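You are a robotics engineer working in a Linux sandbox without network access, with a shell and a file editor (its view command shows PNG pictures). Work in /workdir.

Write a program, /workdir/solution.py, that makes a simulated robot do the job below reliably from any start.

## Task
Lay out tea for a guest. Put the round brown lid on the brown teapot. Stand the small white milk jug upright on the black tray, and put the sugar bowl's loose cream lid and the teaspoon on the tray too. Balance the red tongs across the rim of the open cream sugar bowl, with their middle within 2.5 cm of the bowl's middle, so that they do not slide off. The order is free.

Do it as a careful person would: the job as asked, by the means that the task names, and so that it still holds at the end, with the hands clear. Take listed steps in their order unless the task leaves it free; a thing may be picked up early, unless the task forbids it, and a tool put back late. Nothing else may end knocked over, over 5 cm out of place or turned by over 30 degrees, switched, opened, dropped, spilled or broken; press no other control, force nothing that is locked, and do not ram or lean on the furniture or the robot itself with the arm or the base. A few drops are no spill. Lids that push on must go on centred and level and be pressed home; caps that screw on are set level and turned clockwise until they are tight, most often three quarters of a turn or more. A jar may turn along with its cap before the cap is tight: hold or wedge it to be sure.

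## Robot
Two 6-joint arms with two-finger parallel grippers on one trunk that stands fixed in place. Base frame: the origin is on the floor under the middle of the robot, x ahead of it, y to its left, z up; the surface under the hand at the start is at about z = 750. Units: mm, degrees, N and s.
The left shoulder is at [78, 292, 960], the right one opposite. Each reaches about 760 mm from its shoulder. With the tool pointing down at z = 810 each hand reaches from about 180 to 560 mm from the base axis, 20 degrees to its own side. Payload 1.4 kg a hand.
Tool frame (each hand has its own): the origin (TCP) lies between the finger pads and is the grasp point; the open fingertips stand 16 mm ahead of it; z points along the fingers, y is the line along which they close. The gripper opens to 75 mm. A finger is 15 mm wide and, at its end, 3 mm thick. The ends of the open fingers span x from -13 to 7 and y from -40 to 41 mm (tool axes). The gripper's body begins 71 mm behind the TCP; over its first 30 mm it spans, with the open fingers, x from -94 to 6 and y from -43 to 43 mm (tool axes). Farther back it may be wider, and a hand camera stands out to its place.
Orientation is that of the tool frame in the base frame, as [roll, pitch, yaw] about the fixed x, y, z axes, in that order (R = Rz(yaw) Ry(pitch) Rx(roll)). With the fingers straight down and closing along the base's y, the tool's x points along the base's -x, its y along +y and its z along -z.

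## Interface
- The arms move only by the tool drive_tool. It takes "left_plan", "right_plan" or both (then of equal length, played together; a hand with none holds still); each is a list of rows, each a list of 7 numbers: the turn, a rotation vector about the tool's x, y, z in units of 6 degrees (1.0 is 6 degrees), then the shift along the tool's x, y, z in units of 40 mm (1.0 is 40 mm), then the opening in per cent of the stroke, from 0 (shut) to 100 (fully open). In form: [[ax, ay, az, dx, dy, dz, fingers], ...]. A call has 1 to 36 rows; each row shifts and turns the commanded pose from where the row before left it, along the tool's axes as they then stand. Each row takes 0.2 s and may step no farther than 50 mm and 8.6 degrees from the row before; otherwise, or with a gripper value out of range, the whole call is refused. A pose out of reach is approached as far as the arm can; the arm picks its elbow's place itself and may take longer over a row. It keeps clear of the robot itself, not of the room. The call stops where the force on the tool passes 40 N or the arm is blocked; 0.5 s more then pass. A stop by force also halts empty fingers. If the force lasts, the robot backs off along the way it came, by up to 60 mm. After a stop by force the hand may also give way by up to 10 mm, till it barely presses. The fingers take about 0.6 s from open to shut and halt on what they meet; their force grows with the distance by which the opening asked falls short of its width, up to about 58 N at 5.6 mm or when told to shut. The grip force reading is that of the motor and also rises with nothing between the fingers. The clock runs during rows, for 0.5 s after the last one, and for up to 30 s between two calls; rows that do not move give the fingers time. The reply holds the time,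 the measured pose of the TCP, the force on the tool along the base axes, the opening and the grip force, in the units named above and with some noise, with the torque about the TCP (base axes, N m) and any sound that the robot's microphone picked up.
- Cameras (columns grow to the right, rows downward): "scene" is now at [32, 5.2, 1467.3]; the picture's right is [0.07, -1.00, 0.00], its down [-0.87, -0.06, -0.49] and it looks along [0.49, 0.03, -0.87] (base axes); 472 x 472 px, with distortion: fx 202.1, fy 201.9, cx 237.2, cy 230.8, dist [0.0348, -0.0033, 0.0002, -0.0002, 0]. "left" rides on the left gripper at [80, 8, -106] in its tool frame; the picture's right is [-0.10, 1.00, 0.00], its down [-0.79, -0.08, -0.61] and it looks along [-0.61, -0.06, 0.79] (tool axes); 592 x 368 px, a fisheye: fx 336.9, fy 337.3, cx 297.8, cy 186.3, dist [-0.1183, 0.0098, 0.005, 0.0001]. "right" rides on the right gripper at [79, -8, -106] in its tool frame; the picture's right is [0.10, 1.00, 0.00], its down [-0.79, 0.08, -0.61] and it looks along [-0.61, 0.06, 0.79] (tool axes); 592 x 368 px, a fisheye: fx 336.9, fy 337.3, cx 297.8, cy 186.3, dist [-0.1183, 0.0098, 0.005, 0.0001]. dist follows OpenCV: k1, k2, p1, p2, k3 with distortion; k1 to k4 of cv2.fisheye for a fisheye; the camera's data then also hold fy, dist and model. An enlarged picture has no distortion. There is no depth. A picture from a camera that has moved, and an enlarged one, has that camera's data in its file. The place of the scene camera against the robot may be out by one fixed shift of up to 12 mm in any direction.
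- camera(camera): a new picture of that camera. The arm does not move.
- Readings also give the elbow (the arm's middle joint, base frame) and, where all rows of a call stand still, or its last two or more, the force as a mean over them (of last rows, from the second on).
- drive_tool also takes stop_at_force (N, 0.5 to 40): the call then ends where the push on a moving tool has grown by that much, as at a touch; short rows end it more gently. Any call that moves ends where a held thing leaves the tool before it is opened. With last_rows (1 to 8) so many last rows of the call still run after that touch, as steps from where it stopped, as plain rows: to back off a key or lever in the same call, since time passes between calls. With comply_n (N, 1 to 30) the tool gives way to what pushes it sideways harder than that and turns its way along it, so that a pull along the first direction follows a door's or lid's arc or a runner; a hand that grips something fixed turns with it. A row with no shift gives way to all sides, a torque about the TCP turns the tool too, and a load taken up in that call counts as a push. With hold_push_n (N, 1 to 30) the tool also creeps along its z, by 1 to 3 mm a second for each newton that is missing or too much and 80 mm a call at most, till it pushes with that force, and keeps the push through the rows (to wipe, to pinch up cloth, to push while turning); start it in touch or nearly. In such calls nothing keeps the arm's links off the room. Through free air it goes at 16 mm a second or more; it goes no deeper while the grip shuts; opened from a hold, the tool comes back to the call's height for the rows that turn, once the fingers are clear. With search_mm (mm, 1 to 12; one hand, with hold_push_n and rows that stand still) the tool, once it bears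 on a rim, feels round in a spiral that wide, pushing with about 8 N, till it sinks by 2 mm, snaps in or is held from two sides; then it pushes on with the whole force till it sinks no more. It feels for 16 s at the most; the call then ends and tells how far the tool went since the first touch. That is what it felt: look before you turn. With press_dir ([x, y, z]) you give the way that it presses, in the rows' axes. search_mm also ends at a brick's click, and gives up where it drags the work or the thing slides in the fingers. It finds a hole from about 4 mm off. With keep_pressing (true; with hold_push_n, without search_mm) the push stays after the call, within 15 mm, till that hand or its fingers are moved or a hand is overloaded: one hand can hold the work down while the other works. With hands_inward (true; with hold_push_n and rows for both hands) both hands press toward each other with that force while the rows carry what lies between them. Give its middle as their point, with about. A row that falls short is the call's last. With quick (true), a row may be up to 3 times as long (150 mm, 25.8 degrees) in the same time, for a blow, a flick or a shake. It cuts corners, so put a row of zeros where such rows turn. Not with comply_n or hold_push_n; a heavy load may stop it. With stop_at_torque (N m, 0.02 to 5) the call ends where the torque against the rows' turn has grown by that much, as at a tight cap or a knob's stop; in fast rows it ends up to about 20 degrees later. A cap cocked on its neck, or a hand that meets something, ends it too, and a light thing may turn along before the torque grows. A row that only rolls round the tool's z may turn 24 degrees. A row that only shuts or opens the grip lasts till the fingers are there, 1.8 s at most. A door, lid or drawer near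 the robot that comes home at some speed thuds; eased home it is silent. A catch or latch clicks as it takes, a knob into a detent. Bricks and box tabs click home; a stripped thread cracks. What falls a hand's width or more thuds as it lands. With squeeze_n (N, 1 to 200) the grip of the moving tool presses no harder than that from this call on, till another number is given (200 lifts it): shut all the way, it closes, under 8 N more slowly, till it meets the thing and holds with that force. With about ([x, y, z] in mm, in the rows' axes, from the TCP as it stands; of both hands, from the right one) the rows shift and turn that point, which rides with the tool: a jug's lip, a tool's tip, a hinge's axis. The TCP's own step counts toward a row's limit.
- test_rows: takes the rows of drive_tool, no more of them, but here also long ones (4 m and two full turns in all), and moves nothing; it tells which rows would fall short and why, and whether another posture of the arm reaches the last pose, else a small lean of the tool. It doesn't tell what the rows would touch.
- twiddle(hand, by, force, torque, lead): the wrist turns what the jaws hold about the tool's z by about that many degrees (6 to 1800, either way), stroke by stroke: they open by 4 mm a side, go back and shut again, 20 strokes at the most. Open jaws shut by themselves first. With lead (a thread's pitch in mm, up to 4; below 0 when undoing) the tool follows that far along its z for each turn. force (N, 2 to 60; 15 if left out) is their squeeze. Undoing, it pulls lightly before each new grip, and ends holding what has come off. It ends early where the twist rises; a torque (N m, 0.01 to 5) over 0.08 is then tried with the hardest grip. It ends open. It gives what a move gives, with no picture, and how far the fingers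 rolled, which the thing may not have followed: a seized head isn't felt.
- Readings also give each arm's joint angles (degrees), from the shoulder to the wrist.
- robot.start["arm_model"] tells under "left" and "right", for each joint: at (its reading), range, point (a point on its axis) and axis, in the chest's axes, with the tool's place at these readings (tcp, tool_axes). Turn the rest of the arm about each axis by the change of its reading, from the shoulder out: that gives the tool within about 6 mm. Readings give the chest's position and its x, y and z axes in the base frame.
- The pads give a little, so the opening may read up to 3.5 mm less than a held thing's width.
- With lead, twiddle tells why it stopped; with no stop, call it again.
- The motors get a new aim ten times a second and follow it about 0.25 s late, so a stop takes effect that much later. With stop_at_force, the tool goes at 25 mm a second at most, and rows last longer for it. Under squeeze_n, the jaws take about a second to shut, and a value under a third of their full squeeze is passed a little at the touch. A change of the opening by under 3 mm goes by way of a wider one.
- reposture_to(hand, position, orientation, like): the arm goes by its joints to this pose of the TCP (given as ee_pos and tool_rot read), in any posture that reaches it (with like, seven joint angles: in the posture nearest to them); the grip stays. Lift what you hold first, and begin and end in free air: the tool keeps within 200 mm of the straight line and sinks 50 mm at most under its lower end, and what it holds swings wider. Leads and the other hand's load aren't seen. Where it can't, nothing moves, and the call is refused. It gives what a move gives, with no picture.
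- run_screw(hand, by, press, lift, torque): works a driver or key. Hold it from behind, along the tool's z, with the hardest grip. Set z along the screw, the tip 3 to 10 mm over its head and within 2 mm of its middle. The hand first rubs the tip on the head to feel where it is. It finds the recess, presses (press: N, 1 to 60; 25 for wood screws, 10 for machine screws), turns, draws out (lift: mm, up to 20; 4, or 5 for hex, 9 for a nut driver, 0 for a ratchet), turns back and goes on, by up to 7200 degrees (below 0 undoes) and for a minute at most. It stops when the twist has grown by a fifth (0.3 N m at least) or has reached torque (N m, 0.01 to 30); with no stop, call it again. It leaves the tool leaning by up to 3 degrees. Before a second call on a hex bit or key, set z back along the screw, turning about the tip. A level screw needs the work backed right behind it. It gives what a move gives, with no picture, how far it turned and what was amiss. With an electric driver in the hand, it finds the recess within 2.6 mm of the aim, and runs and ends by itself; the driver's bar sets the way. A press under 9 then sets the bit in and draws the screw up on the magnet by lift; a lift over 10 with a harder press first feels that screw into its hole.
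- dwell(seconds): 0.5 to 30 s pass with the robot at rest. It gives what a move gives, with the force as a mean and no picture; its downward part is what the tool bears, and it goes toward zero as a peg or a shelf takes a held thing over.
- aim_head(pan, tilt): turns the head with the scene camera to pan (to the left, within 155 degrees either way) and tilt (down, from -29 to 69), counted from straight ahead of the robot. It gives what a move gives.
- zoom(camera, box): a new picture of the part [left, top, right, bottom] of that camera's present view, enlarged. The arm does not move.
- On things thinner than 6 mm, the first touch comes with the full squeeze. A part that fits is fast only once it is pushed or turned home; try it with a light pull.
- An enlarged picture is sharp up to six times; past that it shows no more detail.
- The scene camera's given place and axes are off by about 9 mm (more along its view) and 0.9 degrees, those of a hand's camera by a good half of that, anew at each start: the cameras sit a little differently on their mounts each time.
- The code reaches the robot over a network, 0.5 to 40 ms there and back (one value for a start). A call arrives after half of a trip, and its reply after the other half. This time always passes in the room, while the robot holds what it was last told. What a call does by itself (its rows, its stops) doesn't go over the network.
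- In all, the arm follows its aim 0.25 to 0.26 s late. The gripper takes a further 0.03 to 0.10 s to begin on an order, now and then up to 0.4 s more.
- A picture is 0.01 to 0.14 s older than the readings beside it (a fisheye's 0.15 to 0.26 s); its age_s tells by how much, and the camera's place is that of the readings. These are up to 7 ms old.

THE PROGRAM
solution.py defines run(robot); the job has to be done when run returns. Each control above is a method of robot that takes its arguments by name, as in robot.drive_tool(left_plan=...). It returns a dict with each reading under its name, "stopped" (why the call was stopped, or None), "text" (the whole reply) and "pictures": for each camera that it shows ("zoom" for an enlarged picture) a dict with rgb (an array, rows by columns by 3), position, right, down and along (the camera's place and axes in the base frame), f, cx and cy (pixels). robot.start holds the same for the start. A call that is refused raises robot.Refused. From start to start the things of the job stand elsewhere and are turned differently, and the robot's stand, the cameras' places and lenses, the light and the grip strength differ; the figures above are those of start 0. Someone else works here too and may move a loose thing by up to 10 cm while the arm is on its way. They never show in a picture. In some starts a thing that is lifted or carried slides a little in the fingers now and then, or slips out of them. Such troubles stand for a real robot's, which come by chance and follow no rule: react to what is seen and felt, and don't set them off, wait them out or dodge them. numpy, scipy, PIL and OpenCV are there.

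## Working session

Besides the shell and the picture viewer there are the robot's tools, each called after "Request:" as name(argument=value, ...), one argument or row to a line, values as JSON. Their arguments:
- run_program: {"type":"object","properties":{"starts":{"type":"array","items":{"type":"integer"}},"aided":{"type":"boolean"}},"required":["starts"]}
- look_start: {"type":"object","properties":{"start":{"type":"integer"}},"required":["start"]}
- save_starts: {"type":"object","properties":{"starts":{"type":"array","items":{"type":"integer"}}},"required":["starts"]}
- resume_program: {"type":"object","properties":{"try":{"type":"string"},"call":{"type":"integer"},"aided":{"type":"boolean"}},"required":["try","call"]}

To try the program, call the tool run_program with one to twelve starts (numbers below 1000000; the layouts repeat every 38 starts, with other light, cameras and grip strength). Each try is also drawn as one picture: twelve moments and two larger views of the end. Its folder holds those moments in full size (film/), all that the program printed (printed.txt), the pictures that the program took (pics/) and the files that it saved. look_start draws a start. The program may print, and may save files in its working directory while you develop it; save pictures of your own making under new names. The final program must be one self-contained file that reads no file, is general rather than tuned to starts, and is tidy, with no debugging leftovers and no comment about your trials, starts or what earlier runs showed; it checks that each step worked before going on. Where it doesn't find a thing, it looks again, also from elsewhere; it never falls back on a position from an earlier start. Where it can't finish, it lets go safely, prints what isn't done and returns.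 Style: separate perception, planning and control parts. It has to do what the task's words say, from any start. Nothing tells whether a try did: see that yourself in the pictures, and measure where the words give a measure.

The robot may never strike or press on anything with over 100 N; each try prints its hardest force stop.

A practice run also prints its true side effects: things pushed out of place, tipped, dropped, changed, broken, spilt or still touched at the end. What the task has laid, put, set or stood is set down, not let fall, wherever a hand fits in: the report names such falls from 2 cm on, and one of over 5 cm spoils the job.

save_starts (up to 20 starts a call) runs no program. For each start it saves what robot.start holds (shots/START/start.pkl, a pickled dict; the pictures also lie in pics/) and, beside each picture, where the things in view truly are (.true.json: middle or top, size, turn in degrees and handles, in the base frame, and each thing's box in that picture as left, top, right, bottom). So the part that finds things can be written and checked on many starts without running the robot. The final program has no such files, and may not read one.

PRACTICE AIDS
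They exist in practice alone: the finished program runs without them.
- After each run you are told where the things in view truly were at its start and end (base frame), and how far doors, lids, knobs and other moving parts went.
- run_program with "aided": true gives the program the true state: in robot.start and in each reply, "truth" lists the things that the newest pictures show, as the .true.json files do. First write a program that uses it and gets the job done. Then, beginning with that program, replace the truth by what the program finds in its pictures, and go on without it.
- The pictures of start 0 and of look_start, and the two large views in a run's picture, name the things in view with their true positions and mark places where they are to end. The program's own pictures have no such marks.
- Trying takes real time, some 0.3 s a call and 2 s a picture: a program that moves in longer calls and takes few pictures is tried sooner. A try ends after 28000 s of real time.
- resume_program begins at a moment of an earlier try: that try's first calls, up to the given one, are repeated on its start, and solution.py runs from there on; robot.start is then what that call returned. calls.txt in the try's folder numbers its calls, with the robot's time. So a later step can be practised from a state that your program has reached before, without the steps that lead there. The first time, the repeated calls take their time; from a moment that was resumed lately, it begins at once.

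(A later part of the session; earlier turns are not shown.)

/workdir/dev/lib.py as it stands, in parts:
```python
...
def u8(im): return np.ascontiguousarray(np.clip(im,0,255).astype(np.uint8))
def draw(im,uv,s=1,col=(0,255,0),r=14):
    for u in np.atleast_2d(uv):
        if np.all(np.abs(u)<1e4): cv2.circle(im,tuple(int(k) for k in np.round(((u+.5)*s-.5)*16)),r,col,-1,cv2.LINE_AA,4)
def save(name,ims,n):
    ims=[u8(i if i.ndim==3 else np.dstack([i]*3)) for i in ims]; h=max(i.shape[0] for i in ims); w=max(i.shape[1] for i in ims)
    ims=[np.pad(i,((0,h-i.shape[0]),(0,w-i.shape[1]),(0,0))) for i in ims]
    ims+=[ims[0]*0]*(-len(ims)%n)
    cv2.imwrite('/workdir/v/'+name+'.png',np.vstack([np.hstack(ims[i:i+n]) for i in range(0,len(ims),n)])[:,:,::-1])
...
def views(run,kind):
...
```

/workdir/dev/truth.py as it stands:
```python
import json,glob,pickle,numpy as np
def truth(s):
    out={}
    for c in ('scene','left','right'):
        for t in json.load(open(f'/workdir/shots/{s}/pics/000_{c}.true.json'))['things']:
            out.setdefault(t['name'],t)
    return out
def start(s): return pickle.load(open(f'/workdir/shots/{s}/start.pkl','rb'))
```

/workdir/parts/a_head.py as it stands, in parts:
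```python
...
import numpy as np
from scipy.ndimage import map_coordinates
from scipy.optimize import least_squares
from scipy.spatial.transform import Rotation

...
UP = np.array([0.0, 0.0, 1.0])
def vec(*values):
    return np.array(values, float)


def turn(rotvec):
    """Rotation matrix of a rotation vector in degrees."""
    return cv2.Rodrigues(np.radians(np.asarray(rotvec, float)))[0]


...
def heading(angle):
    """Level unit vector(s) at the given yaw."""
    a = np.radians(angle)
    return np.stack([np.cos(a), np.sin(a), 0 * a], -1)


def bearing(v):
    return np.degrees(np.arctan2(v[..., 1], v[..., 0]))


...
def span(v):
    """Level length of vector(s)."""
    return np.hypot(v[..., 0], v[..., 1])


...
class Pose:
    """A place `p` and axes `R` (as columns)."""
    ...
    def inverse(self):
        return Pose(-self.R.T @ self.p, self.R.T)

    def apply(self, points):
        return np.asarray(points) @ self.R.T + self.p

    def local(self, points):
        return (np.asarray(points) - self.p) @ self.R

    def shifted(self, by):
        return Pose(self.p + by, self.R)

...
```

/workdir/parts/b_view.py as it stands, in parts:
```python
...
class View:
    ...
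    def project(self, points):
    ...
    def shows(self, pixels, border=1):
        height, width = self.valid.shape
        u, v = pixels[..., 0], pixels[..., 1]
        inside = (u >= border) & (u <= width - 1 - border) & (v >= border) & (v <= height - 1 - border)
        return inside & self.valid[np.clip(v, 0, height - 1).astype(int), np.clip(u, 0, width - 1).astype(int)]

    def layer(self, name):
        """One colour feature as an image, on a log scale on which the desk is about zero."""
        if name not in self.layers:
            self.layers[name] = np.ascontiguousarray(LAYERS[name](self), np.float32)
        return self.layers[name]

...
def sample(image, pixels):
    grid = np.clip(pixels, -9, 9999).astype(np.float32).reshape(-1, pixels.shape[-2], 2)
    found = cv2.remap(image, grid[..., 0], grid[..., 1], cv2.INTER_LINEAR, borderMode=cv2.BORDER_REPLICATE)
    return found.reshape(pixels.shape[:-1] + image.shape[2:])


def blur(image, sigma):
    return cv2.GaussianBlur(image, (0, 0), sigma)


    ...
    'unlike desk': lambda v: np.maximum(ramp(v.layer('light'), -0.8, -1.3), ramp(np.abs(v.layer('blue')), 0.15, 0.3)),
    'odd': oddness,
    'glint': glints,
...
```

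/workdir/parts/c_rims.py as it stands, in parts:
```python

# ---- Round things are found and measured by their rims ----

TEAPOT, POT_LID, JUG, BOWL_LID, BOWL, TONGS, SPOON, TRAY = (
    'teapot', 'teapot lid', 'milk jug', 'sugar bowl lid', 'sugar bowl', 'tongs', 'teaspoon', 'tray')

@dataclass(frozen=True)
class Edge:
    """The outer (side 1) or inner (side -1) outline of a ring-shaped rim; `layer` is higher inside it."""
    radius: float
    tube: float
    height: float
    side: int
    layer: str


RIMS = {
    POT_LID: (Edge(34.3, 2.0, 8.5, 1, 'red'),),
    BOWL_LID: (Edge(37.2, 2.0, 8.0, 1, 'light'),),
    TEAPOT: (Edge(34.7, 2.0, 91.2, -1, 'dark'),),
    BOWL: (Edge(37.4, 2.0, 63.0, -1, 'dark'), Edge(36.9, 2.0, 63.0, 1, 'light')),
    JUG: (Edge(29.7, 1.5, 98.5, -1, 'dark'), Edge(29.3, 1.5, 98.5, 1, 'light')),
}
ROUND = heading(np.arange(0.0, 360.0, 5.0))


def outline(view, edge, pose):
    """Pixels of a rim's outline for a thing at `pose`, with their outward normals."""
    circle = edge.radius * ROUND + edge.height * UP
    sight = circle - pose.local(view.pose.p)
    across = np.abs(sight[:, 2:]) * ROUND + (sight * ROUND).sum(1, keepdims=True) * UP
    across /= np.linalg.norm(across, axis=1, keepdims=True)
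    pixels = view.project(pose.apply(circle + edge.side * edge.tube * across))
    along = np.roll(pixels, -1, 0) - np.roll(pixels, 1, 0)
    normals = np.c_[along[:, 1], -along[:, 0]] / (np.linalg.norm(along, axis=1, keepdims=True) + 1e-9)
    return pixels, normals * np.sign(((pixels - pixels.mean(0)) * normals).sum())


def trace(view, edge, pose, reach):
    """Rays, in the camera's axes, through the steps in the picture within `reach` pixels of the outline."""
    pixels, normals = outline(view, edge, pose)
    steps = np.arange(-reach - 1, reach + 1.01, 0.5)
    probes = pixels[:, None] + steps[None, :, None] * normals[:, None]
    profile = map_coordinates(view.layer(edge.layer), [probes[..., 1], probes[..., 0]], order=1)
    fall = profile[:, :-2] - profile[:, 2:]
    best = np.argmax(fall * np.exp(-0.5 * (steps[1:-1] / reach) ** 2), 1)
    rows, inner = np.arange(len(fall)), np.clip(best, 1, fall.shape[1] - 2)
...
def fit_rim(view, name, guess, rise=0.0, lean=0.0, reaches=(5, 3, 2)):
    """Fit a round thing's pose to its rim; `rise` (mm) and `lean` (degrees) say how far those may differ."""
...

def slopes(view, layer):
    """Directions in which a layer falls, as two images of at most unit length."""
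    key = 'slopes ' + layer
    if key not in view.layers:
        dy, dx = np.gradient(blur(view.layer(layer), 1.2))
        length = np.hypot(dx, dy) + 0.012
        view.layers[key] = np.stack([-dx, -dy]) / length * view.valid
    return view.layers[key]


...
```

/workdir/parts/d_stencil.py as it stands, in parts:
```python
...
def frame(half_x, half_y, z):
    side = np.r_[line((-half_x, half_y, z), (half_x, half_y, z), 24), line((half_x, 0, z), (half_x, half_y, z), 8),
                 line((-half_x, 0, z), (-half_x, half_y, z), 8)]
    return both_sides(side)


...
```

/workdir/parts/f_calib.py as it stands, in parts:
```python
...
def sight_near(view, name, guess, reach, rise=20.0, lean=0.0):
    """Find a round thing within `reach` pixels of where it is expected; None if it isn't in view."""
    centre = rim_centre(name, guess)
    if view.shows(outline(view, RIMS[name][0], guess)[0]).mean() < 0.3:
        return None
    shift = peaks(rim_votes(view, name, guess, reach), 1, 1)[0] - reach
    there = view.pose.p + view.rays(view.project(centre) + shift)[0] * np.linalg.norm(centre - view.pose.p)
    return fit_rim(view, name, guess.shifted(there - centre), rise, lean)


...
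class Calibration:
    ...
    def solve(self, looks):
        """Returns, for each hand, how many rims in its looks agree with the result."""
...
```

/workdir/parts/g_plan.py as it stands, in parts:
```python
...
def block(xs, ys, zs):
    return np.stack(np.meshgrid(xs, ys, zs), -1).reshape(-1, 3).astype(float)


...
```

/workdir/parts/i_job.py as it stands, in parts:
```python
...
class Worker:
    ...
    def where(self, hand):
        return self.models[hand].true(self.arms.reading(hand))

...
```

```bash
cd /workdir && cat parts/i_job.py build.sh dev/rec.py dev/lib.py dev/replay.py dev/hv.py
```

```text
class Setback(Exception):
    """A step did not go as planned; the desk is to be looked at afresh."""


PARKED = {'left': Pose(vec(220, 480, 1000), pointing(45, 0)), 'right': Pose(vec(220, -480, 1000), pointing(-45, 0))}
TILES = [(310, y, 215) for y in (-390, -90, 210, 510)] + [(640, y, 225) for y in (-300, 0, 280, 540)]
# Pitch, swing and height of the looks that calibrate a hand.
LOOKS = ((15, -25, 945), (35, 0, 925), (20, 25, 935), (25, -10, 960), (10, 10, 930))


class Worker:
    """Looks and moves in true coordinates, and takes and sets down one thing at a time."""

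    def __init__(self, robot):
        self.robot = robot
        self.arms = Arms(robot)
        self.models = {hand: ArmModel(hand) for hand in HANDS}
        self.head = np.zeros(6)
        self.things = {}

    # ---- Looking ----

    def plan_picture(self):
        whole = View(self.robot.camera(camera='scene')['pictures']['scene'])
        views, size = [whole], vec(*whole.rgb.shape[1::-1])
        for x, y, half in TILES:
            half *= whole.focal[0] / np.linalg.norm(vec(x, y, DESK) - whole.pose.p)
            middle = np.clip(whole.project(vec(x, y, DESK)), half + 1, size - half - 1)
            box = np.r_[middle - half, middle + half].tolist()
            views.append(View(self.robot.zoom(camera='scene', box=box)['pictures']['zoom']))
            match_exposure(views[-1], whole)
        camera = corrected(whole.pose, self.head)
        return plan_view([view.seen_from(camera) for view in views], camera.p, (130, 900), (-560, 720))

    def hand_picture(self, hand):
        self.arms.wait()
        return Look(hand, self.arms.reading(hand), View(self.robot.camera(camera=hand)['pictures'][hand]))

    def look(self, hand):
        look, model = self.hand_picture(hand), self.models[hand]
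        hide_gripper(look.view, model.mount, self.arms.gap(hand))
        return look.view.seen_from(model.camera(look.reading))

    def calibrate(self):
        plan = self.plan_picture()
        things = {name: seen.pose for name in RIMS if (seen := find_round(plan, name))}
        calibration, looks = Calibration(plan, things), []
        for hand in HANDS:
            given = View(self.robot.start['pictures'][hand]).pose
            mount = self.start_readings[hand].inverse() @ given
            own = []
            for style in LOOKS[:3]:
                self.arms.drive({hand: look_path(hand, self.arms.aim[hand], mount, style, things)})
                own.append(self.hand_picture(hand))
            self.park(hand)
            calibration.arms[hand].mount = find_mount([look.view for look in own], mount)
            for look in own:
                hide_gripper(look.view, calibration.arms[hand].mount, FULL_GAP)
            looks += own
        agreed = calibration.solve(looks)
        dbg('calib', agreed, calibration.head, *[a.errors for a in calibration.arms.values()])
        self.models, self.head = calibration.arms, calibration.head

    def survey(self):
        self.things = read_desk(self.plan_picture())
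        dbg('survey', {n: np.r_[p.p, bearing(p.R[:, 0])].round(1).tolist() for n, p in self.things.items()})

    # ---- Moving ----

    def where(self, hand):
        return self.models[hand].true(self.arms.reading(hand))

    def follow(self, hand, path, step=30.0):
        if not self.arms.drive({hand: [self.models[hand].reading_for(pose) for pose in path]}, step):
            raise Setback('the %s arm was stopped: %s' % (hand, self.arms.state['stopped'] or 'out of reach'))

    def park(self, *hands):
        self.arms.drive({hand: [Pose(*pose) for pose in zip(*sweep(hand, self.arms.aim[hand], PARKED[hand], 0, 8))][1:]
                         for hand in hands})

    def travel(self, hand, goal):
        """Move an empty hand to a pose over the things."""
        way = route(hand, self.where(hand), goal, hand_points(FULL_GAP), obstacles(self.things), 35)
        if way is None:
            raise Setback('no way for the %s hand' % hand)
        self.follow(hand, way[1][2::2] + [goal], 45)

    def approach(self, hand, goal, tolerance):
        """Come down to a pose in ever smaller steps, making up for the joints' give as it shows."""
        want = self.models[hand].reading_for(goal)
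        for tries in range(7):
            now, aim = self.arms.reading(hand), self.arms.aim[hand]
            miss, twist = want.p - now.p, rotvec_of(want.R @ now.R.T)
            dbg('    miss', miss, twist)
            if span(miss) < tolerance and -tolerance < miss[2] < 2 * tolerance and np.abs(twist).max() < 1.5:
                break
            if miss[2] < -5 * tolerance:
                miss[2] *= 0.8
            if not self.arms.drive({hand: [Pose(aim.p + miss, turn(0.7 * twist) @ aim.R)]}, 15):
                raise Setback('the %s hand met something' % hand)

    def touch_down(self, hand, z):
        """Lower the hand, which should touch at TCP height z, till it does. Returns how far above z that is."""
        for _ in range(3):
            before = self.where(hand).p[2]
            lag = self.arms.reading(hand).p[2] - self.arms.aim[hand].p[2]
            depth = before - z + 20 - lag
            self.arms.drive({hand: [self.arms.aim[hand].shifted(-depth * UP)]}, 3, stop_at_force=7)
            now = self.where(hand).p[2]
            dbg('    touch', before - z, now - z, bool(self.arms.state['stopped']), self.arms.state[hand + '_wrist_force'])
            if now < z + 3 or before - now < 1:
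                break
        return now - z

    def rise(self, hand, by):
        now, aim = self.arms.reading(hand), self.arms.aim[hand]
        self.arms.drive({hand: [Pose(vec(*aim.p[:2], now.p[2] + by + 5), aim.R)]}, 12)

    # ---- Taking and setting down ----

    def refind(self, hand, name, reach):
        found = locate(self.look(hand), name, self.things[name], reach)
        if found is None:
            raise Setback('the %s is not where it was' % name)
        self.things[name] = found
        return found

    def take(self, plan):
        """Grasp and lift a thing; returns its pose in the tool's axes."""
        name, hand, grip = plan.name, plan.hand, GRIPS[plan.name]
        offset = self.things[name].inverse() @ plan.grasp
        self.arms.opening[hand] = grip.gap / FULL_GAP * 100
        self.travel(hand, plan.grasp.shifted((HOVER + 10) * UP))
        grasp = self.refind(hand, name, 25) @ offset
        self.approach(hand, grasp.shifted(22 * UP), 3)
        grasp = self.refind(hand, name, 10) @ offset
        if name == SPOON:
            self.approach(hand, grasp.shifted(7 * UP), 1.5)
            self.touch_down(hand, grasp.p[2] - 1)
        else:
            self.approach(hand, grasp, 1.2)
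        self.refind(hand, name, 8)
        held = self.where(hand).inverse() @ self.things[name]
        dbg('pad at', held.apply(grip.point))
        self.arms.grip(hand, 0, squeeze_n=30)
        dbg('gap', self.arms.gap(hand), self.arms.state[hand + '_gripper_force'])
        held = held.shifted(vec(0, -held.apply(grip.point)[1], 0))
        self.rise(hand, LIFT)
        return self.check_held(hand, name, held)

    def check_held(self, hand, name, held, view=None):
        view = view or self.look(hand)
        dbg('gap', self.arms.gap(hand), self.arms.state[hand + '_gripper_force'])
        if not GRIPS[name].held[0] < self.arms.gap(hand) < GRIPS[name].held[1]:
            raise Setback('the %s is not in the hand' % name)
        if name in RIMS:
            tool = self.where(hand)
            seen = sight_near(view, name, tool @ held, 20, rise=5, lean=5)
            if seen and seen.support > 0.3:
                new = tool.inverse() @ seen.pose
                dbg('held', seen.support, new.apply(GRIPS[name].point), 'tilt', rotvec_of(new.R @ held.R.T))
                return new
        return held

    def put(self, plan, held):
        name, hand = plan.name, plan.hand
        goal = plan.release @ plan.grasp.inverse() @ self.things[name]
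        release = goal @ held.inverse()
        way = carry_route(name, hand, self.where(hand), release, held, self.things)
        if way is None:
            raise Setback('no way to carry the %s' % name)
        self.follow(hand, way[1][1:], 25)
        view = self.look(hand)
        held = self.check_held(hand, name, held, view)
        support = {POT_LID: TEAPOT, TONGS: BOWL}.get(name)
        if support:
            found = locate(view, support, self.things[support], 20)
            if found:
                goal = goal.shifted(found.p - self.things[support].p)
        release = goal @ held.inverse()
        self.approach(hand, release.shifted(12 * UP), 0.8 if name == POT_LID else 3)
        if support:
            view = self.look(hand)
            self.check_held(hand, name, held, view)
            locate(view, support, found or self.things[support], 8)
        self.touch_down(hand, release.p[2])
        dbg('off', self.where(hand).p - release.p)
        self.look(hand)
        self.arms.grip(hand, GRIPS[name].gap)
        self.things[name] = goal
        self.rise(hand, 50)
        self.look(hand)

    def withdraw(self, hand):
        way = route(hand, self.where(hand), PARKED[hand], hand_points(FULL_GAP), obstacles(self.things), 35)
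        self.arms.drive({hand: [self.models[hand].reading_for(pose) for pose in way[1][2::2]] + [PARKED[hand]]}, 45)


def look_path(hand, start, mount, style, things):
    """The way to the pose of the given style from which the hand's camera has most rims in clear view."""
    pitch, swing, z = style
    rims = np.array([rim_centre(name, pose) for name, pose in things.items()])
    best = None
    for angle in np.arange(-45, 56, 5.0) * (1 if hand == 'right' else -1):
        for radius in range(300, 561, 20):
            pose = Pose(level(SHOULDERS[hand]) + radius * heading(angle) + z * UP, pointing(angle + swing, pitch))
            seen = (pose @ mount).local(rims)
            distance = np.linalg.norm(seen, axis=1)
            u, v = np.degrees(np.arctan2(seen[:, :2].T, seen[:, 2]))
            clear = np.maximum(ramp(v, 2, -6), ramp(np.abs(u), 14, 6) * ramp(v, 20, 12))
            score = (clear * ramp(v, -32, -22) * ramp(np.abs(u), 52, 40) * ramp(distance, 600, 300)).sum()
            score -= 0.2 * strain(hand, pose.p, pose.R)
            if best is None or score > best[0]:
                best = score, pose
    return [Pose(*pose) for pose in zip(*sweep(hand, start, best[1], 0, 6))][1:]


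def run(robot):
    w = Worker(robot)
    w.start_readings = dict(w.arms.aim)
    w.arms.opening = dict.fromkeys(HANDS, 100.0)
    w.arms.drive({hand: [PARKED[hand]] for hand in HANDS})
    robot.aim_head(pan=8, tilt=56)
    w.calibrate()
    w.survey()
    for name in (POT_LID, BOWL_LID, SPOON, JUG, TONGS):
        plan = plan_move(name, w.things)
        dbg('PLAN', name, plan.hand, plan.cost, np.degrees(np.arcsin(-plan.grasp.R[2, 0])), plan.grasp.p, plan.release.p)
        try:
            w.put(plan, w.take(plan))
        except Setback as why:
            dbg('SETBACK', why)
            w.arms.grip(plan.hand, 75)
            w.rise(plan.hand, 50)
        w.withdraw(plan.hand)
    w.survey()
#!/bin/bash
# usage: build.sh [experiment file]
cd /workdir
cat parts/[a-y]_*.py $1 dev/rec.py > solution.py
python3 -m py_compile solution.py


import pickle, time, traceback
class Rec:
    def __init__(s, robot):
        s._r = robot; s.start = robot.start; s.Refused = robot.Refused; s.log = [('start', s._clean(robot.start))]; s.f = open('dbg.txt', 'w'); s.t = 0
    def _clean(s, r):
        d = {k: v for k, v in r.items() if k != 'pictures'}; d['pictures'] = {k: dict(v) for k, v in r.get('pictures', {}).items()}; return d
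    def __getattr__(s, name):
        def call(**kw):
            r = getattr(s._r, name)(**kw); d = s._clean(r); d['args'] = kw; s.log.append((name, d)); s.t = r.get('time_s', s.t); return r
        return call
REC = None
def dbg(*a):
    np.set_printoptions(precision=2, suppress=True, linewidth=200)
    print('%d %.1f' % (len(REC.log) - 1, REC.t), *[round(float(x), 2) if isinstance(x, (float, np.floating)) else x for x in a], file=REC.f, flush=True)
_run = run
def run(robot):
    global REC
    REC = Rec(robot)
    try: _run(REC)
    except Exception:
        dbg(traceback.format_exc()); print('CRASH', traceback.format_exc()[-300:])
    finally:
        pickle.dump(REC.log, open('log.pkl', 'wb'))
import sys,glob,pickle,time,json
sys.path.insert(0,'/workdir/dev')
for _f in sorted(glob.glob('/workdir/parts/[a-y]_*.py')): exec(compile(open(_f).read(),_f,'exec'))
from truth import truth as _truth
def truth(s): return _truth(s%38)
np.set_printoptions(precision=2,suppress=True,linewidth=170)
def load(run): return pickle.load(open(f'/workdir/runs/{run}/log.pkl','rb'))
def pic(d): return View(next(iter(d['pictures'].values())))
def u8(im): return np.ascontiguousarray(np.clip(im,0,255).astype(np.uint8))
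def draw(im,uv,s=1,col=(0,255,0),r=14):
    for u in np.atleast_2d(uv):
        if np.all(np.abs(u)<1e4): cv2.circle(im,tuple(int(k) for k in np.round(((u+.5)*s-.5)*16)),r,col,-1,cv2.LINE_AA,4)
def save(name,ims,n):
    ims=[u8(i if i.ndim==3 else np.dstack([i]*3)) for i in ims]; h=max(i.shape[0] for i in ims); w=max(i.shape[1] for i in ims)
    ims=[np.pad(i,((0,h-i.shape[0]),(0,w-i.shape[1]),(0,0))) for i in ims]
    ims+=[ims[0]*0]*(-len(ims)%n)
    cv2.imwrite('/workdir/v/'+name+'.png',np.vstack([np.hstack(ims[i:i+n]) for i in range(0,len(ims),n)])[:,:,::-1])
S9=[49,51,53,57,65,69,70,71,72,73,74]
def dbg(*a): pass
from replay import replay
def views(run,kind):
    L=load(run)
    for o in replay(run):
        if o['kind']!=kind: continue
        o=dict(o); o['things']={n:Pose(*p) for n,p in o['things'].items()}
        if kind=='hand':
            v=pic(L[o['i']][1]); hide_gripper(v,Pose(*o['mount']),o['gap']); o['view']=v.seen_from(Pose(*o['pose'])); o['tool']=Pose(*o['tool'])
        else:
            ov=pic(L[o['i']][1]); T=[pic(d) for t,d in L[o['i']+1:o['i']+9]]
            for t in T: match_exposure(t,ov)
            cam=corrected(ov.pose,o['head']); o['view']=plan_view([v.seen_from(cam) for v in T+[ov]],cam.p,(130,900),(-560,720))
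        yield o
"""replay a run's own solution.py on its log; collects hand views and plan views -> /tmp/rp_RUN.pkl"""
import sys,os,pickle,types,numpy as np
def replay(run):
    f=f'/tmp/rp_{run}.pkl'
    if os.path.exists(f): return pickle.load(open(f,'rb'))
    L=pickle.load(open(f'/workdir/runs/{run}/log.pkl','rb')); src=open(f'/workdir/runs/{run}/solution.py').read()
    src=src[:src.index('import pickle, time, traceback')]
    m=types.ModuleType('sol'); sys.modules['sol']=m; m.dbg=lambda *a:None; exec(compile(src,'sol','exec'),m.__dict__)
    class Fake:
        i=0; start=L[0][1]; Refused=type('Refused',(Exception,),{})
        def __getattr__(s,n):
            def call(**kw):
                s.i+=1; assert L[s.i][0]==n,(s.i,n,L[s.i][0]); return L[s.i][1]
            return call
    F=Fake(); out=[]; pp=lambda p:(p.p,p.R)
    look=m.Worker.look
    def look2(w,hand):
        v=look(w,hand); out.append(dict(i=F.i,kind='hand',hand=hand,pose=pp(v.pose),tool=pp(w.where(hand)),mount=pp(w.models[hand].mount),gap=w.arms.gap(hand),things={n:pp(p) for n,p in w.things.items()},truth=L[F.i][1].get('truth'))); return v
    m.Worker.look=look2
    plan=m.Worker.plan_picture
    def plan2(w):
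        i=F.i+1; v=plan(w); out.append(dict(i=i,kind='plan',head=w.head.copy(),things={n:pp(p) for n,p in w.things.items()},truth=L[i][1].get('truth'))); return v
    m.Worker.plan_picture=plan2
    try: m.run(F)
    except Exception as e: print('replay ended',repr(e))
    pickle.dump(out,open(f,'wb')); return out
from lib import *
run=sys.argv[1]; want=list(map(int,sys.argv[2:])); ims=[]
for o in views(run,'hand'):
    if want and o['i'] not in want: continue
    v=o['view']; im=u8((v.rgb/255)**.8*255+~v.valid[...,None]*vec(0,0,30))
    for n,p in o['things'].items():
        if n in RIMS: draw(im,outline(v,RIMS[n][0],p)[0][::3],r=10)
        elif n!=TRAY: draw(im,v.project(p.apply(STENCILS[n].groups[0][2]))[::2],r=10)
    cv2.putText(im,str(o['i']),(80,20),0,.6,(0,255,255)); ims.append(im[:290,70:520])
save('a',ims,4)
```

```bash
cd /workdir && cat runs/011_start1/dbg.txt | grep -v miss | cut -c1-200 | head -90; cd dev && python3 hv.py 011_start1 43 49 54 57 59 65 68 73
```

```text
31 36.4 calib {'left': 12, 'right': 11} [ -2.91 -11.67  -6.62  -0.2   -0.32  -1.34] [ 0.2  -0.47 -0.32 -0.54  0.4   1.71  0.25  0.1   0.48 -0.54 -0.16 -0.  ] [-0.33 -0.29  0.53 -1.21 -0.09  2.51  0.18
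40 36.4 survey {'teapot lid': [599.8, 215.3, 750.0, 0.0], 'sugar bowl lid': [534.8, 67.0, 750.0, 0.0], 'teapot': [643.7, 388.2, 750.0, -96.0], 'sugar bowl': [298.7, 131.9, 750.0, 0.0], 'milk jug': [59
40 36.4 PLAN teapot lid left 2.36 40.0 [594.27 211.95 790.66] [637.38 387.21 878.16]
43 50.7   locate teapot lid 0.5 [-0.65  3.65 -0.62]
47 53.6   locate teapot lid 0.69 [0.27 2.21 0.36]
53 57.9   locate teapot lid 0.62 [ 0.81 -0.45  0.47]
53 57.9 pad at [-1.54 -1.57  8.67]
54 59.9 gap 18.9 29.5
57 62.0 gap 18.9 29.2
57 62.0 held 0.69 [ 1.45 -0.26  8.12] tilt [-0.48  0.57  0.4 ]
60 68.7 gap 18.9 29.4
60 68.7 held 0.71 [ 1.34 -0.32  8.13] tilt [ 0.    0.54 -0.01]
60 68.7   locate teapot 0.58 [-1.51  4.15 -4.24]
68 74.4 gap 18.9 29.0
68 74.4 held 0.57 [ 1.15 -0.29  8.19] tilt [ 0.03 -0.1  -0.02]
68 74.4   locate teapot 0.64 [-0.07 -2.08  2.99]
69 76.5     touch 11.52 8.32 True [0.3, -0.4, 1.3]
70 77.4     touch 8.32 8.22 True [-2.2, -0.1, -0.3]
70 77.4 off [3.95 0.77 8.22]
77 86.4 PLAN sugar bowl lid left 3.58 35.0 [529.66  69.49 788.19] [ 389.89 -206.49  793.19]
80 91.8   locate sugar bowl lid 0.4 [0.4  0.55 1.8 ]
84 94.6   locate sugar bowl lid 0.62 [0.82 2.36 0.  ]
88 97.4   locate sugar bowl lid 0.46 [-3.23  1.71  3.71]
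88 97.4 pad at [ 0.41 -0.33  4.62]
89 99.2 gap 18.8 30.7
92 101.6 gap 18.8 30.4
92 101.6 held 0.39 [-1.77  0.25  5.01] tilt [ 2.5  -1.86 -1.76]
95 108.2 gap 18.8 30.4
95 108.2 held 0.56 [-0.91  0.05  6.86] tilt [-2.68  0.09  1.76]
97 111.1     touch 12.65 0.36 True [0.7, -0.4, 0.1]
97 111.1 off [-0.61 -1.39  0.36]
104 121.9 PLAN teaspoon right 4.61 10.0 [328.06 -14.58 767.85] [ 394.86 -312.23  772.85]
107 128.7   locate teaspoon 0.89 [-5.32  3.01  0.  ] 1.25
112 132.4   locate teaspoon 0.57 [0.67 2.44 0.  ] 5.62
115 136.1     touch 7.48 1.03 True [-0.3, 0.3, 0.3]
117 137.2   locate teaspoon 0.44 [-0.44  1.56  0.  ] -1.0
117 137.2 pad at [-1.2   0.55 10.24]
118 139.7 gap 5.7 31.2
121 141.9 gap 5.7 30.7
124 148.5 gap 5.7 31.0
127 152.3     touch 11.05 -2.17 True [0.1, 0.4, 0.5]
127 152.3 off [ 0.73 -1.43 -2.17]
134 160.3 PLAN milk jug right 5.25 35.0 [588.57 -55.77 836.19] [ 459.76 -274.01  841.19]
137 166.4   locate milk jug 0.28 [ 7.37 -7.02 -1.33]
137 166.4 SETBACK the milk jug is not where it was
140 173.3 PLAN tongs left 2.51 5.0 [448.36 298.2  773.96] [294.72 134.68 832.96]
143 179.9   locate tongs 0.61 [-1.39 -6.71  0.  ] 0.0
147 182.7   locate tongs 0.66 [-0.22  4.    0.  ] 0.0
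152 186.2   locate tongs 0.68 [-0.67 -1.78  0.  ] 1.0
152 186.2 pad at [-2.22 -1.02  8.67]
153 188.8 gap 13.3 30.6
156 191.1 gap 13.3 29.9
159 197.7 gap 13.3 30.1
159 197.7   locate sugar bowl 0.51 [ 1.   -4.16  3.02]
163 200.3 gap 13.3 30.3
163 200.3   locate sugar bowl 0.53 [ 0.17  1.   -0.47]
164 202.6     touch 10.97 -1.97 True [0.3, 0.8, 0.4]
164 202.6 off [-2.39  0.88 -1.97]
180 210.6 survey {'sugar bowl lid': [388.5, -209.5, 755.0, 0.0], 'teapot': [447.7, -355.0, 750.0, 129.0], 'milk jug': [594.1, -54.2, 750.0, 177.0], 'tray': [410.9, -272.7, 750.0, 89.9], 'tongs': [325.
```

View /workdir/v/a.png

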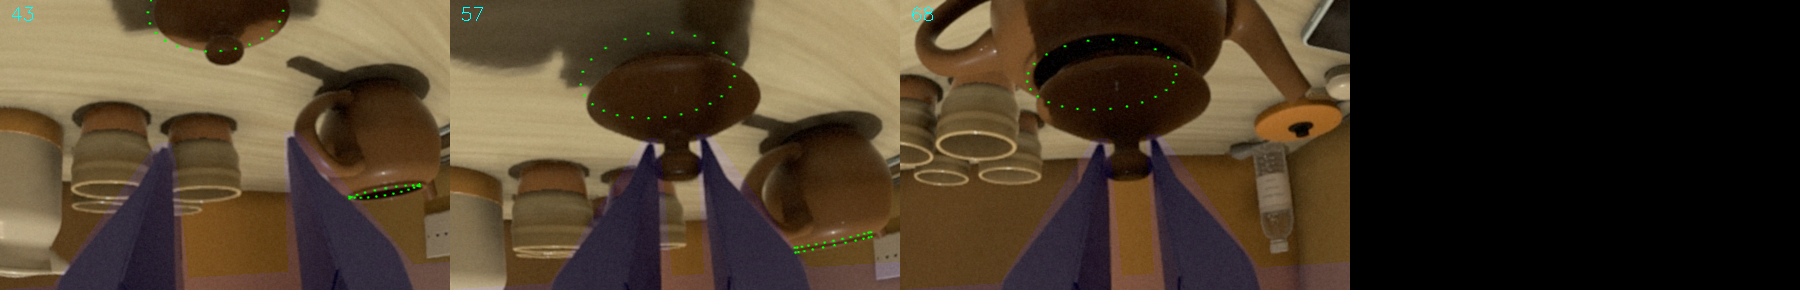

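```bash
cd /workdir/dev && cat > t12.py <<'E'
from lib import *
ims=[];im2=[]
for o in views('011_start1','hand'):
    if o['i'] not in (80,84,88,95,137,159): continue
    v=o['view']; ims.append(((v.rgb/255)**.8*255)[:230,110:470]); im2.append((v.layer('blue')*400+100)[:230,110:470])
save('a',ims[:3]+im2[:3]+ims[3:]+im2[3:],3)
E
python3 t12.py
```

```text
(no output)
```

View /workdir/v/a.png

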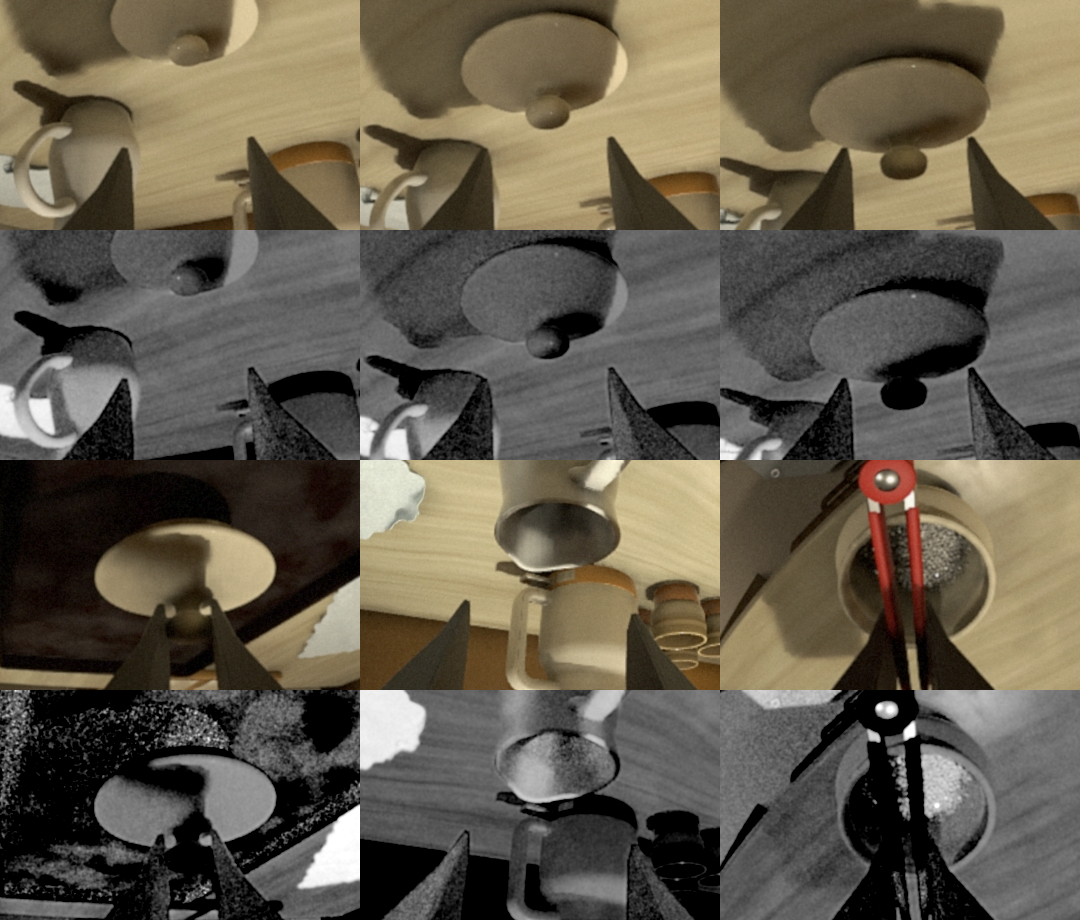

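```bash
cd /workdir && cp -r parts parts_v1 && python3 - <<'E'
s=open('parts/c_rims.py').read()
head=s[:s.index('@dataclass(frozen=True)\nclass Edge')]
tail=s[s.index('def slopes('):]
mid='''@dataclass(frozen=True)
class Ring:
    """The outer (side 1) or inner (side -1) outline of a ring-shaped bead; `layer` is higher inside it."""
    radius: float
    tube: float
    height: float
    side: int = 1
    layer: str = 'light'


RIMS = {
    POT_LID: (Ring(34.3, 2.0, 8.5, 1, 'red'),),
    BOWL_LID: (Ring(37.2, 2.0, 8.0),),
    TEAPOT: (Ring(34.7, 2.0, 91.2, -1, 'dark'),),
    BOWL: (Ring(37.4, 2.0, 63.0, -1, 'dark'), Ring(36.9, 2.0, 63.0)),
    JUG: (Ring(29.7, 1.5, 98.5, -1, 'dark'), Ring(29.3, 1.5, 98.5)),
}
KNOBS = {POT_LID: (Ring(3.5, 6.0, 34.0),), BOWL_LID: (Ring(3.5, 6.0, 30.0),)}
# Heights and radii of each round thing's flank.
FLANKS = {
    POT_LID: ((10.5, 13, 16, 18.5, 20), (35, 30.5, 23, 15, 7)),
    BOWL_LID: ((10, 12, 14, 16, 17), (38, 32, 24, 15, 7)),
    TEAPOT: ((8, 18, 30, 42, 54, 66, 76, 86), (48, 54.5, 58, 59, 57.5, 53, 47.5, 40)),
    BOWL: ((8, 18, 28, 38, 48, 59), (38, 42, 44, 44, 42.5, 39.5)),
    JUG: ((8, 20, 32, 44, 56, 68, 80, 94), (34, 36.5, 37.5, 36.5, 34.5, 32, 30, 30)),
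}
ROUND = heading(np.arange(0.0, 360.0, 5.0))


def unit(v):
    return v / (np.linalg.norm(v, axis=-1, keepdims=True) + 1e-9)


def ring_contour(ring, eye):
    """Where sight lines from an eye graze a ring, and the normals there; all in the thing's frame."""
    around = ROUND if ring.radius > 10 else ROUND[::3]
    circle = ring.radius * around + ring.height * UP
    sight = circle - eye
    normals = unit(np.abs(sight[:, 2:]) * around - np.sign(sight[:, 2:]) * (sight * around).sum(1, keepdims=True) * UP)
    return circle + ring.side * ring.tube * normals, normals


def flank_contour(flank, eye):
    profile = CubicSpline(*flank)
    z = np.linspace(flank[0][0], flank[0][-1], 26)
    radius, slope = profile(z), profile(z, 1)
    cosine = (radius - slope * (z - eye[2])) / span(eye)
    grazed = np.tile(np.abs(cosine) < 1, 2)
    angle = np.degrees(np.arccos(np.clip(cosine, -1, 1)))
    around = heading(bearing(eye) + np.r_[angle, -angle])[grazed]
    z, radius, slope = (np.tile(a, 2)[grazed, None] for a in (z, radius, slope))
    return radius * around + z * UP, unit(around - slope * UP)


def hidden_by(name, pose, eye, points, margin):
    """Which points a round thing's body, grown by `margin`, hides from an eye."""
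    (heights, radii), rim = FLANKS[name], RIMS[name][0]
    if name in KNOBS:
        heights, radii = (0, 6, 6.5, *heights, 40), (32, 32, rim.radius + rim.tube, *radii, 7)
    probes = pose.local(points + np.arange(2, 130, 1.5)[:, None, None] * unit(eye - points))
    outside = np.maximum(np.maximum(heights[0] - probes[..., 2], probes[..., 2] - heights[-1]),
                         span(probes) - np.interp(probes[..., 2], heights, radii))
    return outside.min(0) < margin


def contours(view, name, pose, close, before=()):
    """A round thing's outlines as (layer, points, normals) in its own frame.

    From afar these are its rims. From close by they are all its outlines that neither the thing itself nor the
    (name, pose) pairs in `before` hide, and they may be lighter or darker than their background.
    """
    eye = pose.local(view.pose.p)
    if not close:
        return [(ring.layer, *ring_contour(ring, eye)) for ring in RIMS[name]]
    parts = [ring_contour(ring, eye) for ring in RIMS[name] + KNOBS.get(name, ())] + [flank_contour(FLANKS[name], eye)]
    points, normals = map(np.concatenate, zip(*parts))
    hidden = hidden_by(name, pose, view.pose.p, pose.apply(points), -1.0)
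    for other in before:
        hidden |= hidden_by(*other, view.pose.p, pose.apply(points), 1.5)
    return [('colour', points[~hidden], normals[~hidden])]


def drawn(view, pose, points, normals):
    """The pixels of contour points and their normals in the picture."""
    pixels = view.project(pose.apply(points))
    return pixels, unit(view.project(pose.apply(points + 0.1 * normals)) - pixels)


def outline(view, ring, pose):
    return drawn(view, pose, *ring_contour(ring, pose.local(view.pose.p)))


def trace(view, layer, pixels, normals, reach):
    """The offsets along their normals of the steps in the picture near some pixels; NaN where there is none."""
    steps = np.arange(-reach - 1, reach + 1.01, 0.5)
    probes = pixels[:, None] + steps[None, :, None] * normals[:, None]
    along = normals[:, None, ::-1] * [1, -1]
    sideways = (-1.5, 0, 1.5) if layer == 'colour' else (0,)
    profile = np.mean([sample(view.layer(layer), probes + side * along) for side in sideways], 0)
    fall = profile[:, :-2] - profile[:, 2:]
    if layer == 'colour':
        fall = np.sqrt((fall**2).mean(-1) + 4 * fall.var(-1))
    best = np.argmax(fall * np.exp(-0.5 * (steps[1:-1] / reach) ** 2), 1)
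    rows, inner = np.arange(len(fall)), np.clip(best, 1, fall.shape[1] - 2)
    before, peak, after = fall[rows, inner - 1], fall[rows, inner], fall[rows, inner + 1]
    fine = np.clip(0.5 * (before - after) / np.minimum(before - 2 * peak + after, -1e-6), -1, 1)
    good = view.shows(probes).all(1) & (best == inner) & (peak > 0.015)
    return np.where(good, steps[1:-1][inner] + 0.5 * fine, np.nan)


@dataclass
class Sighting:
    """A round thing as measured in one view, and the share of its outlines that the picture bears out."""
    pose: Pose
    support: float


def fit_round(view, name, guess, rise=0.0, lean=0.0, close=False, before=()):
    """Fit a round thing's pose to its outlines; `rise` (mm) and `lean` (degrees) say how far those may differ."""
    pivot = RIMS[name][0].height * UP
    spread = vec(20.0, 20.0, max(rise, 0.01), max(lean, 0.01), max(lean, 0.01))

    def posed(x):
        x = x * spread
        R = guess.R @ turn([x[3], x[4], 0.0])
        return Pose(guess.apply(pivot + x[:3]) - R @ pivot, R)

    def gaps(x):
        return ((view.project(posed(x).apply(points)) - found) * across).sum(1)

    x = np.zeros(5)
    for reach in (5, 3, 2):
        traced = []
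        for layer, points, normals in contours(view, name, posed(x), close, before):
            pixels, across = drawn(view, posed(x), points, normals)
            traced.append((points, across, pixels + trace(view, layer, pixels, across, reach)[:, None] * across))
        points, across, found = map(np.concatenate, zip(*traced))
        count, good = len(points), np.isfinite(found[:, 0])
        points, across, found = points[good], across[good], found[good]
        for _ in range(4):
            miss = gaps(x)
            slope = np.stack([gaps(x + 0.01 * e) - miss for e in np.eye(5)], 1) / 0.01
            weight = 2 / (1 + (miss / (0.3 * reach)) ** 2)
            x -= np.linalg.solve(slope.T * weight @ slope + np.eye(5), slope.T @ (weight * miss) + x)
    return Sighting(posed(x), (np.abs(gaps(x)) < 0.9).sum() / count)


def grain(view):
    """The direction of the picture's sharp edges as (cos, sin) of twice their normal's angle, at most unit length."""
    dy, dx = np.gradient(view.layer('colour'), axis=(0, 1))
    dx, dy = (np.dstack([d / 1.7, 1.15 * (d - d.mean(2, keepdims=True))]) for d in (dx, dy))
    xx, yy, xy = (blur((a * b).sum(2), 1.0) for a, b in ((dx, dx), (dy, dy), (dx, dy)))
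    return np.dstack([xx - yy, 2 * xy]) / (xx + yy + 0.02**2)[..., None] * view.valid[..., None]


def agreement(view, name, pose, before=(), shifts=np.zeros((1, 3)), spread=0.5):
    """How well edges in a close view run along a round thing's outlines, up to 1, for each shift of the thing."""
    _, points, normals = contours(view, name, pose, True, before)[0]
    x, y = drawn(view, pose, points, normals)[1].T
    pixels = view.project(pose.apply(points) + shifts[:, None])
    shown = view.shows(pixels)
    agree = (sample(blur(view.layer('grain'), spread), pixels) * np.c_[x * x - y * y, 2 * x * y]).sum(-1)
    return (agree * shown).sum(1) / np.maximum(shown.sum(1), max(0.6 * len(points), 40))


def sight_close(view, name, guess, reach, rise=4.0, lean=0.5, before=()):
    """The best sighting of a round thing within `reach` mm of a guess in a hand view."""
    steps = np.arange(-reach, reach + 0.1, 2.0)
    shifts = block(steps, steps, np.arange(-6, 6.1, 2))
    votes = agreement(view, name, guess, before, shifts, 2.0) - 0.001 * shifts[:, 2] ** 2
    found = []
    for _ in range(3):
        shift = shifts[votes.argmax()]
        votes[np.linalg.norm(shifts - shift, axis=1) < 7] = -1
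        pose = fit_round(view, name, guess.shifted(shift), rise, lean, True, before).pose
        found.append(Sighting(pose, agreement(view, name, pose, before)[0]))
    return max(found, key=lambda seen: seen.support)


'''
tail=tail.replace('fit_rim(','fit_round(').replace('edge','ring')
open('parts/c_rims.py','w').write(head.replace('by their rims','by their outlines')+mid+tail)
s=open('parts/f_calib.py').read().replace('fit_rim(','fit_round('); open('parts/f_calib.py','w').write(s)
s=open('parts/a_head.py').read().replace('from scipy.ndimage import map_coordinates\nfrom scipy.optimize import least_squares\n','from scipy.interpolate import CubicSpline\n'); open('parts/a_head.py','w').write(s)
s=open('parts/b_view.py').read().replace("    'odd': oddness,","    'grain': lambda v: grain(v),\n    'odd': oddness,"); open('parts/b_view.py','w').write(s)
E
cd dev && cat > t13.py <<'E'
from lib import *
ims=[]
J={43:POT_LID,47:POT_LID,53:POT_LID,57:POT_LID,60:TEAPOT,68:TEAPOT,80:BOWL_LID,84:BOWL_LID,88:BOWL_LID,137:JUG,159:BOWL,163:BOWL}
held=None
for o in views('011_start1','hand'):
    if o['i'] not in J: continue
    v=o['view']; n=J[o['i']]; g=o['things'][n]; before=()
    if o['i']==53: held=o['tool'].inverse()@g
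    if o['i']==57: g=o['tool']@held
    if n==TEAPOT: before=[(POT_LID,sight_close(v,POT_LID,o['tool']@held,6,4,4).pose)]
    t=time.time(); s=sight_close(v,n,g,24,before=before); print(o['i'],n,round(s.support,2),s.pose.p,round(time.time()-t,2))
    if o['i']==57: held=o['tool'].inverse()@s.pose
    c=np.clip(v.project(s.pose.apply(UP*(20 if n in KNOBS else 50))).astype(int)-[130,85],0,999)
    im=u8(cv2.resize((v.rgb/255)**.6*255,None,fx=2,fy=2,interpolation=cv2.INTER_CUBIC))
    _,P,N=contours(v,n,s.pose,True,before)[0]; draw(im,v.project(s.pose.apply(P)),2,r=12)
    ims.append(im[2*c[1]:2*c[1]+340,2*c[0]:2*c[0]+520])
save('a',ims,3)
E
python3 t13.py
```

```text
43 teapot lid 0.78 [599.26 218.93 749.6 ] 0.14
47 teapot lid 0.77 [599.5 221.2 750.1] 0.13
53 teapot lid 0.74 [599.95 220.59 750.77] 0.13
57 teapot lid 0.73 [589.61 222.18 768.  ] 0.14
60 teapot 0.6 [635.88 392.56 755.74] 0.07
68 teapot 0.68 [637.74 393.32 753.72] 0.07
80 sugar bowl lid 0.72 [535.06  67.68 751.92] 0.15
84 sugar bowl lid 0.76 [535.86  69.88 751.76] 0.1
88 sugar bowl lid 0.82 [535.16  68.59 751.72] 0.11
137 milk jug 0.72 [594.05 -57.33 750.19] 0.23
159 sugar bowl 0.66 [299.39 128.84 753.32] 0.17
163 sugar bowl 0.65 [299.49 129.49 752.75] 0.16
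```

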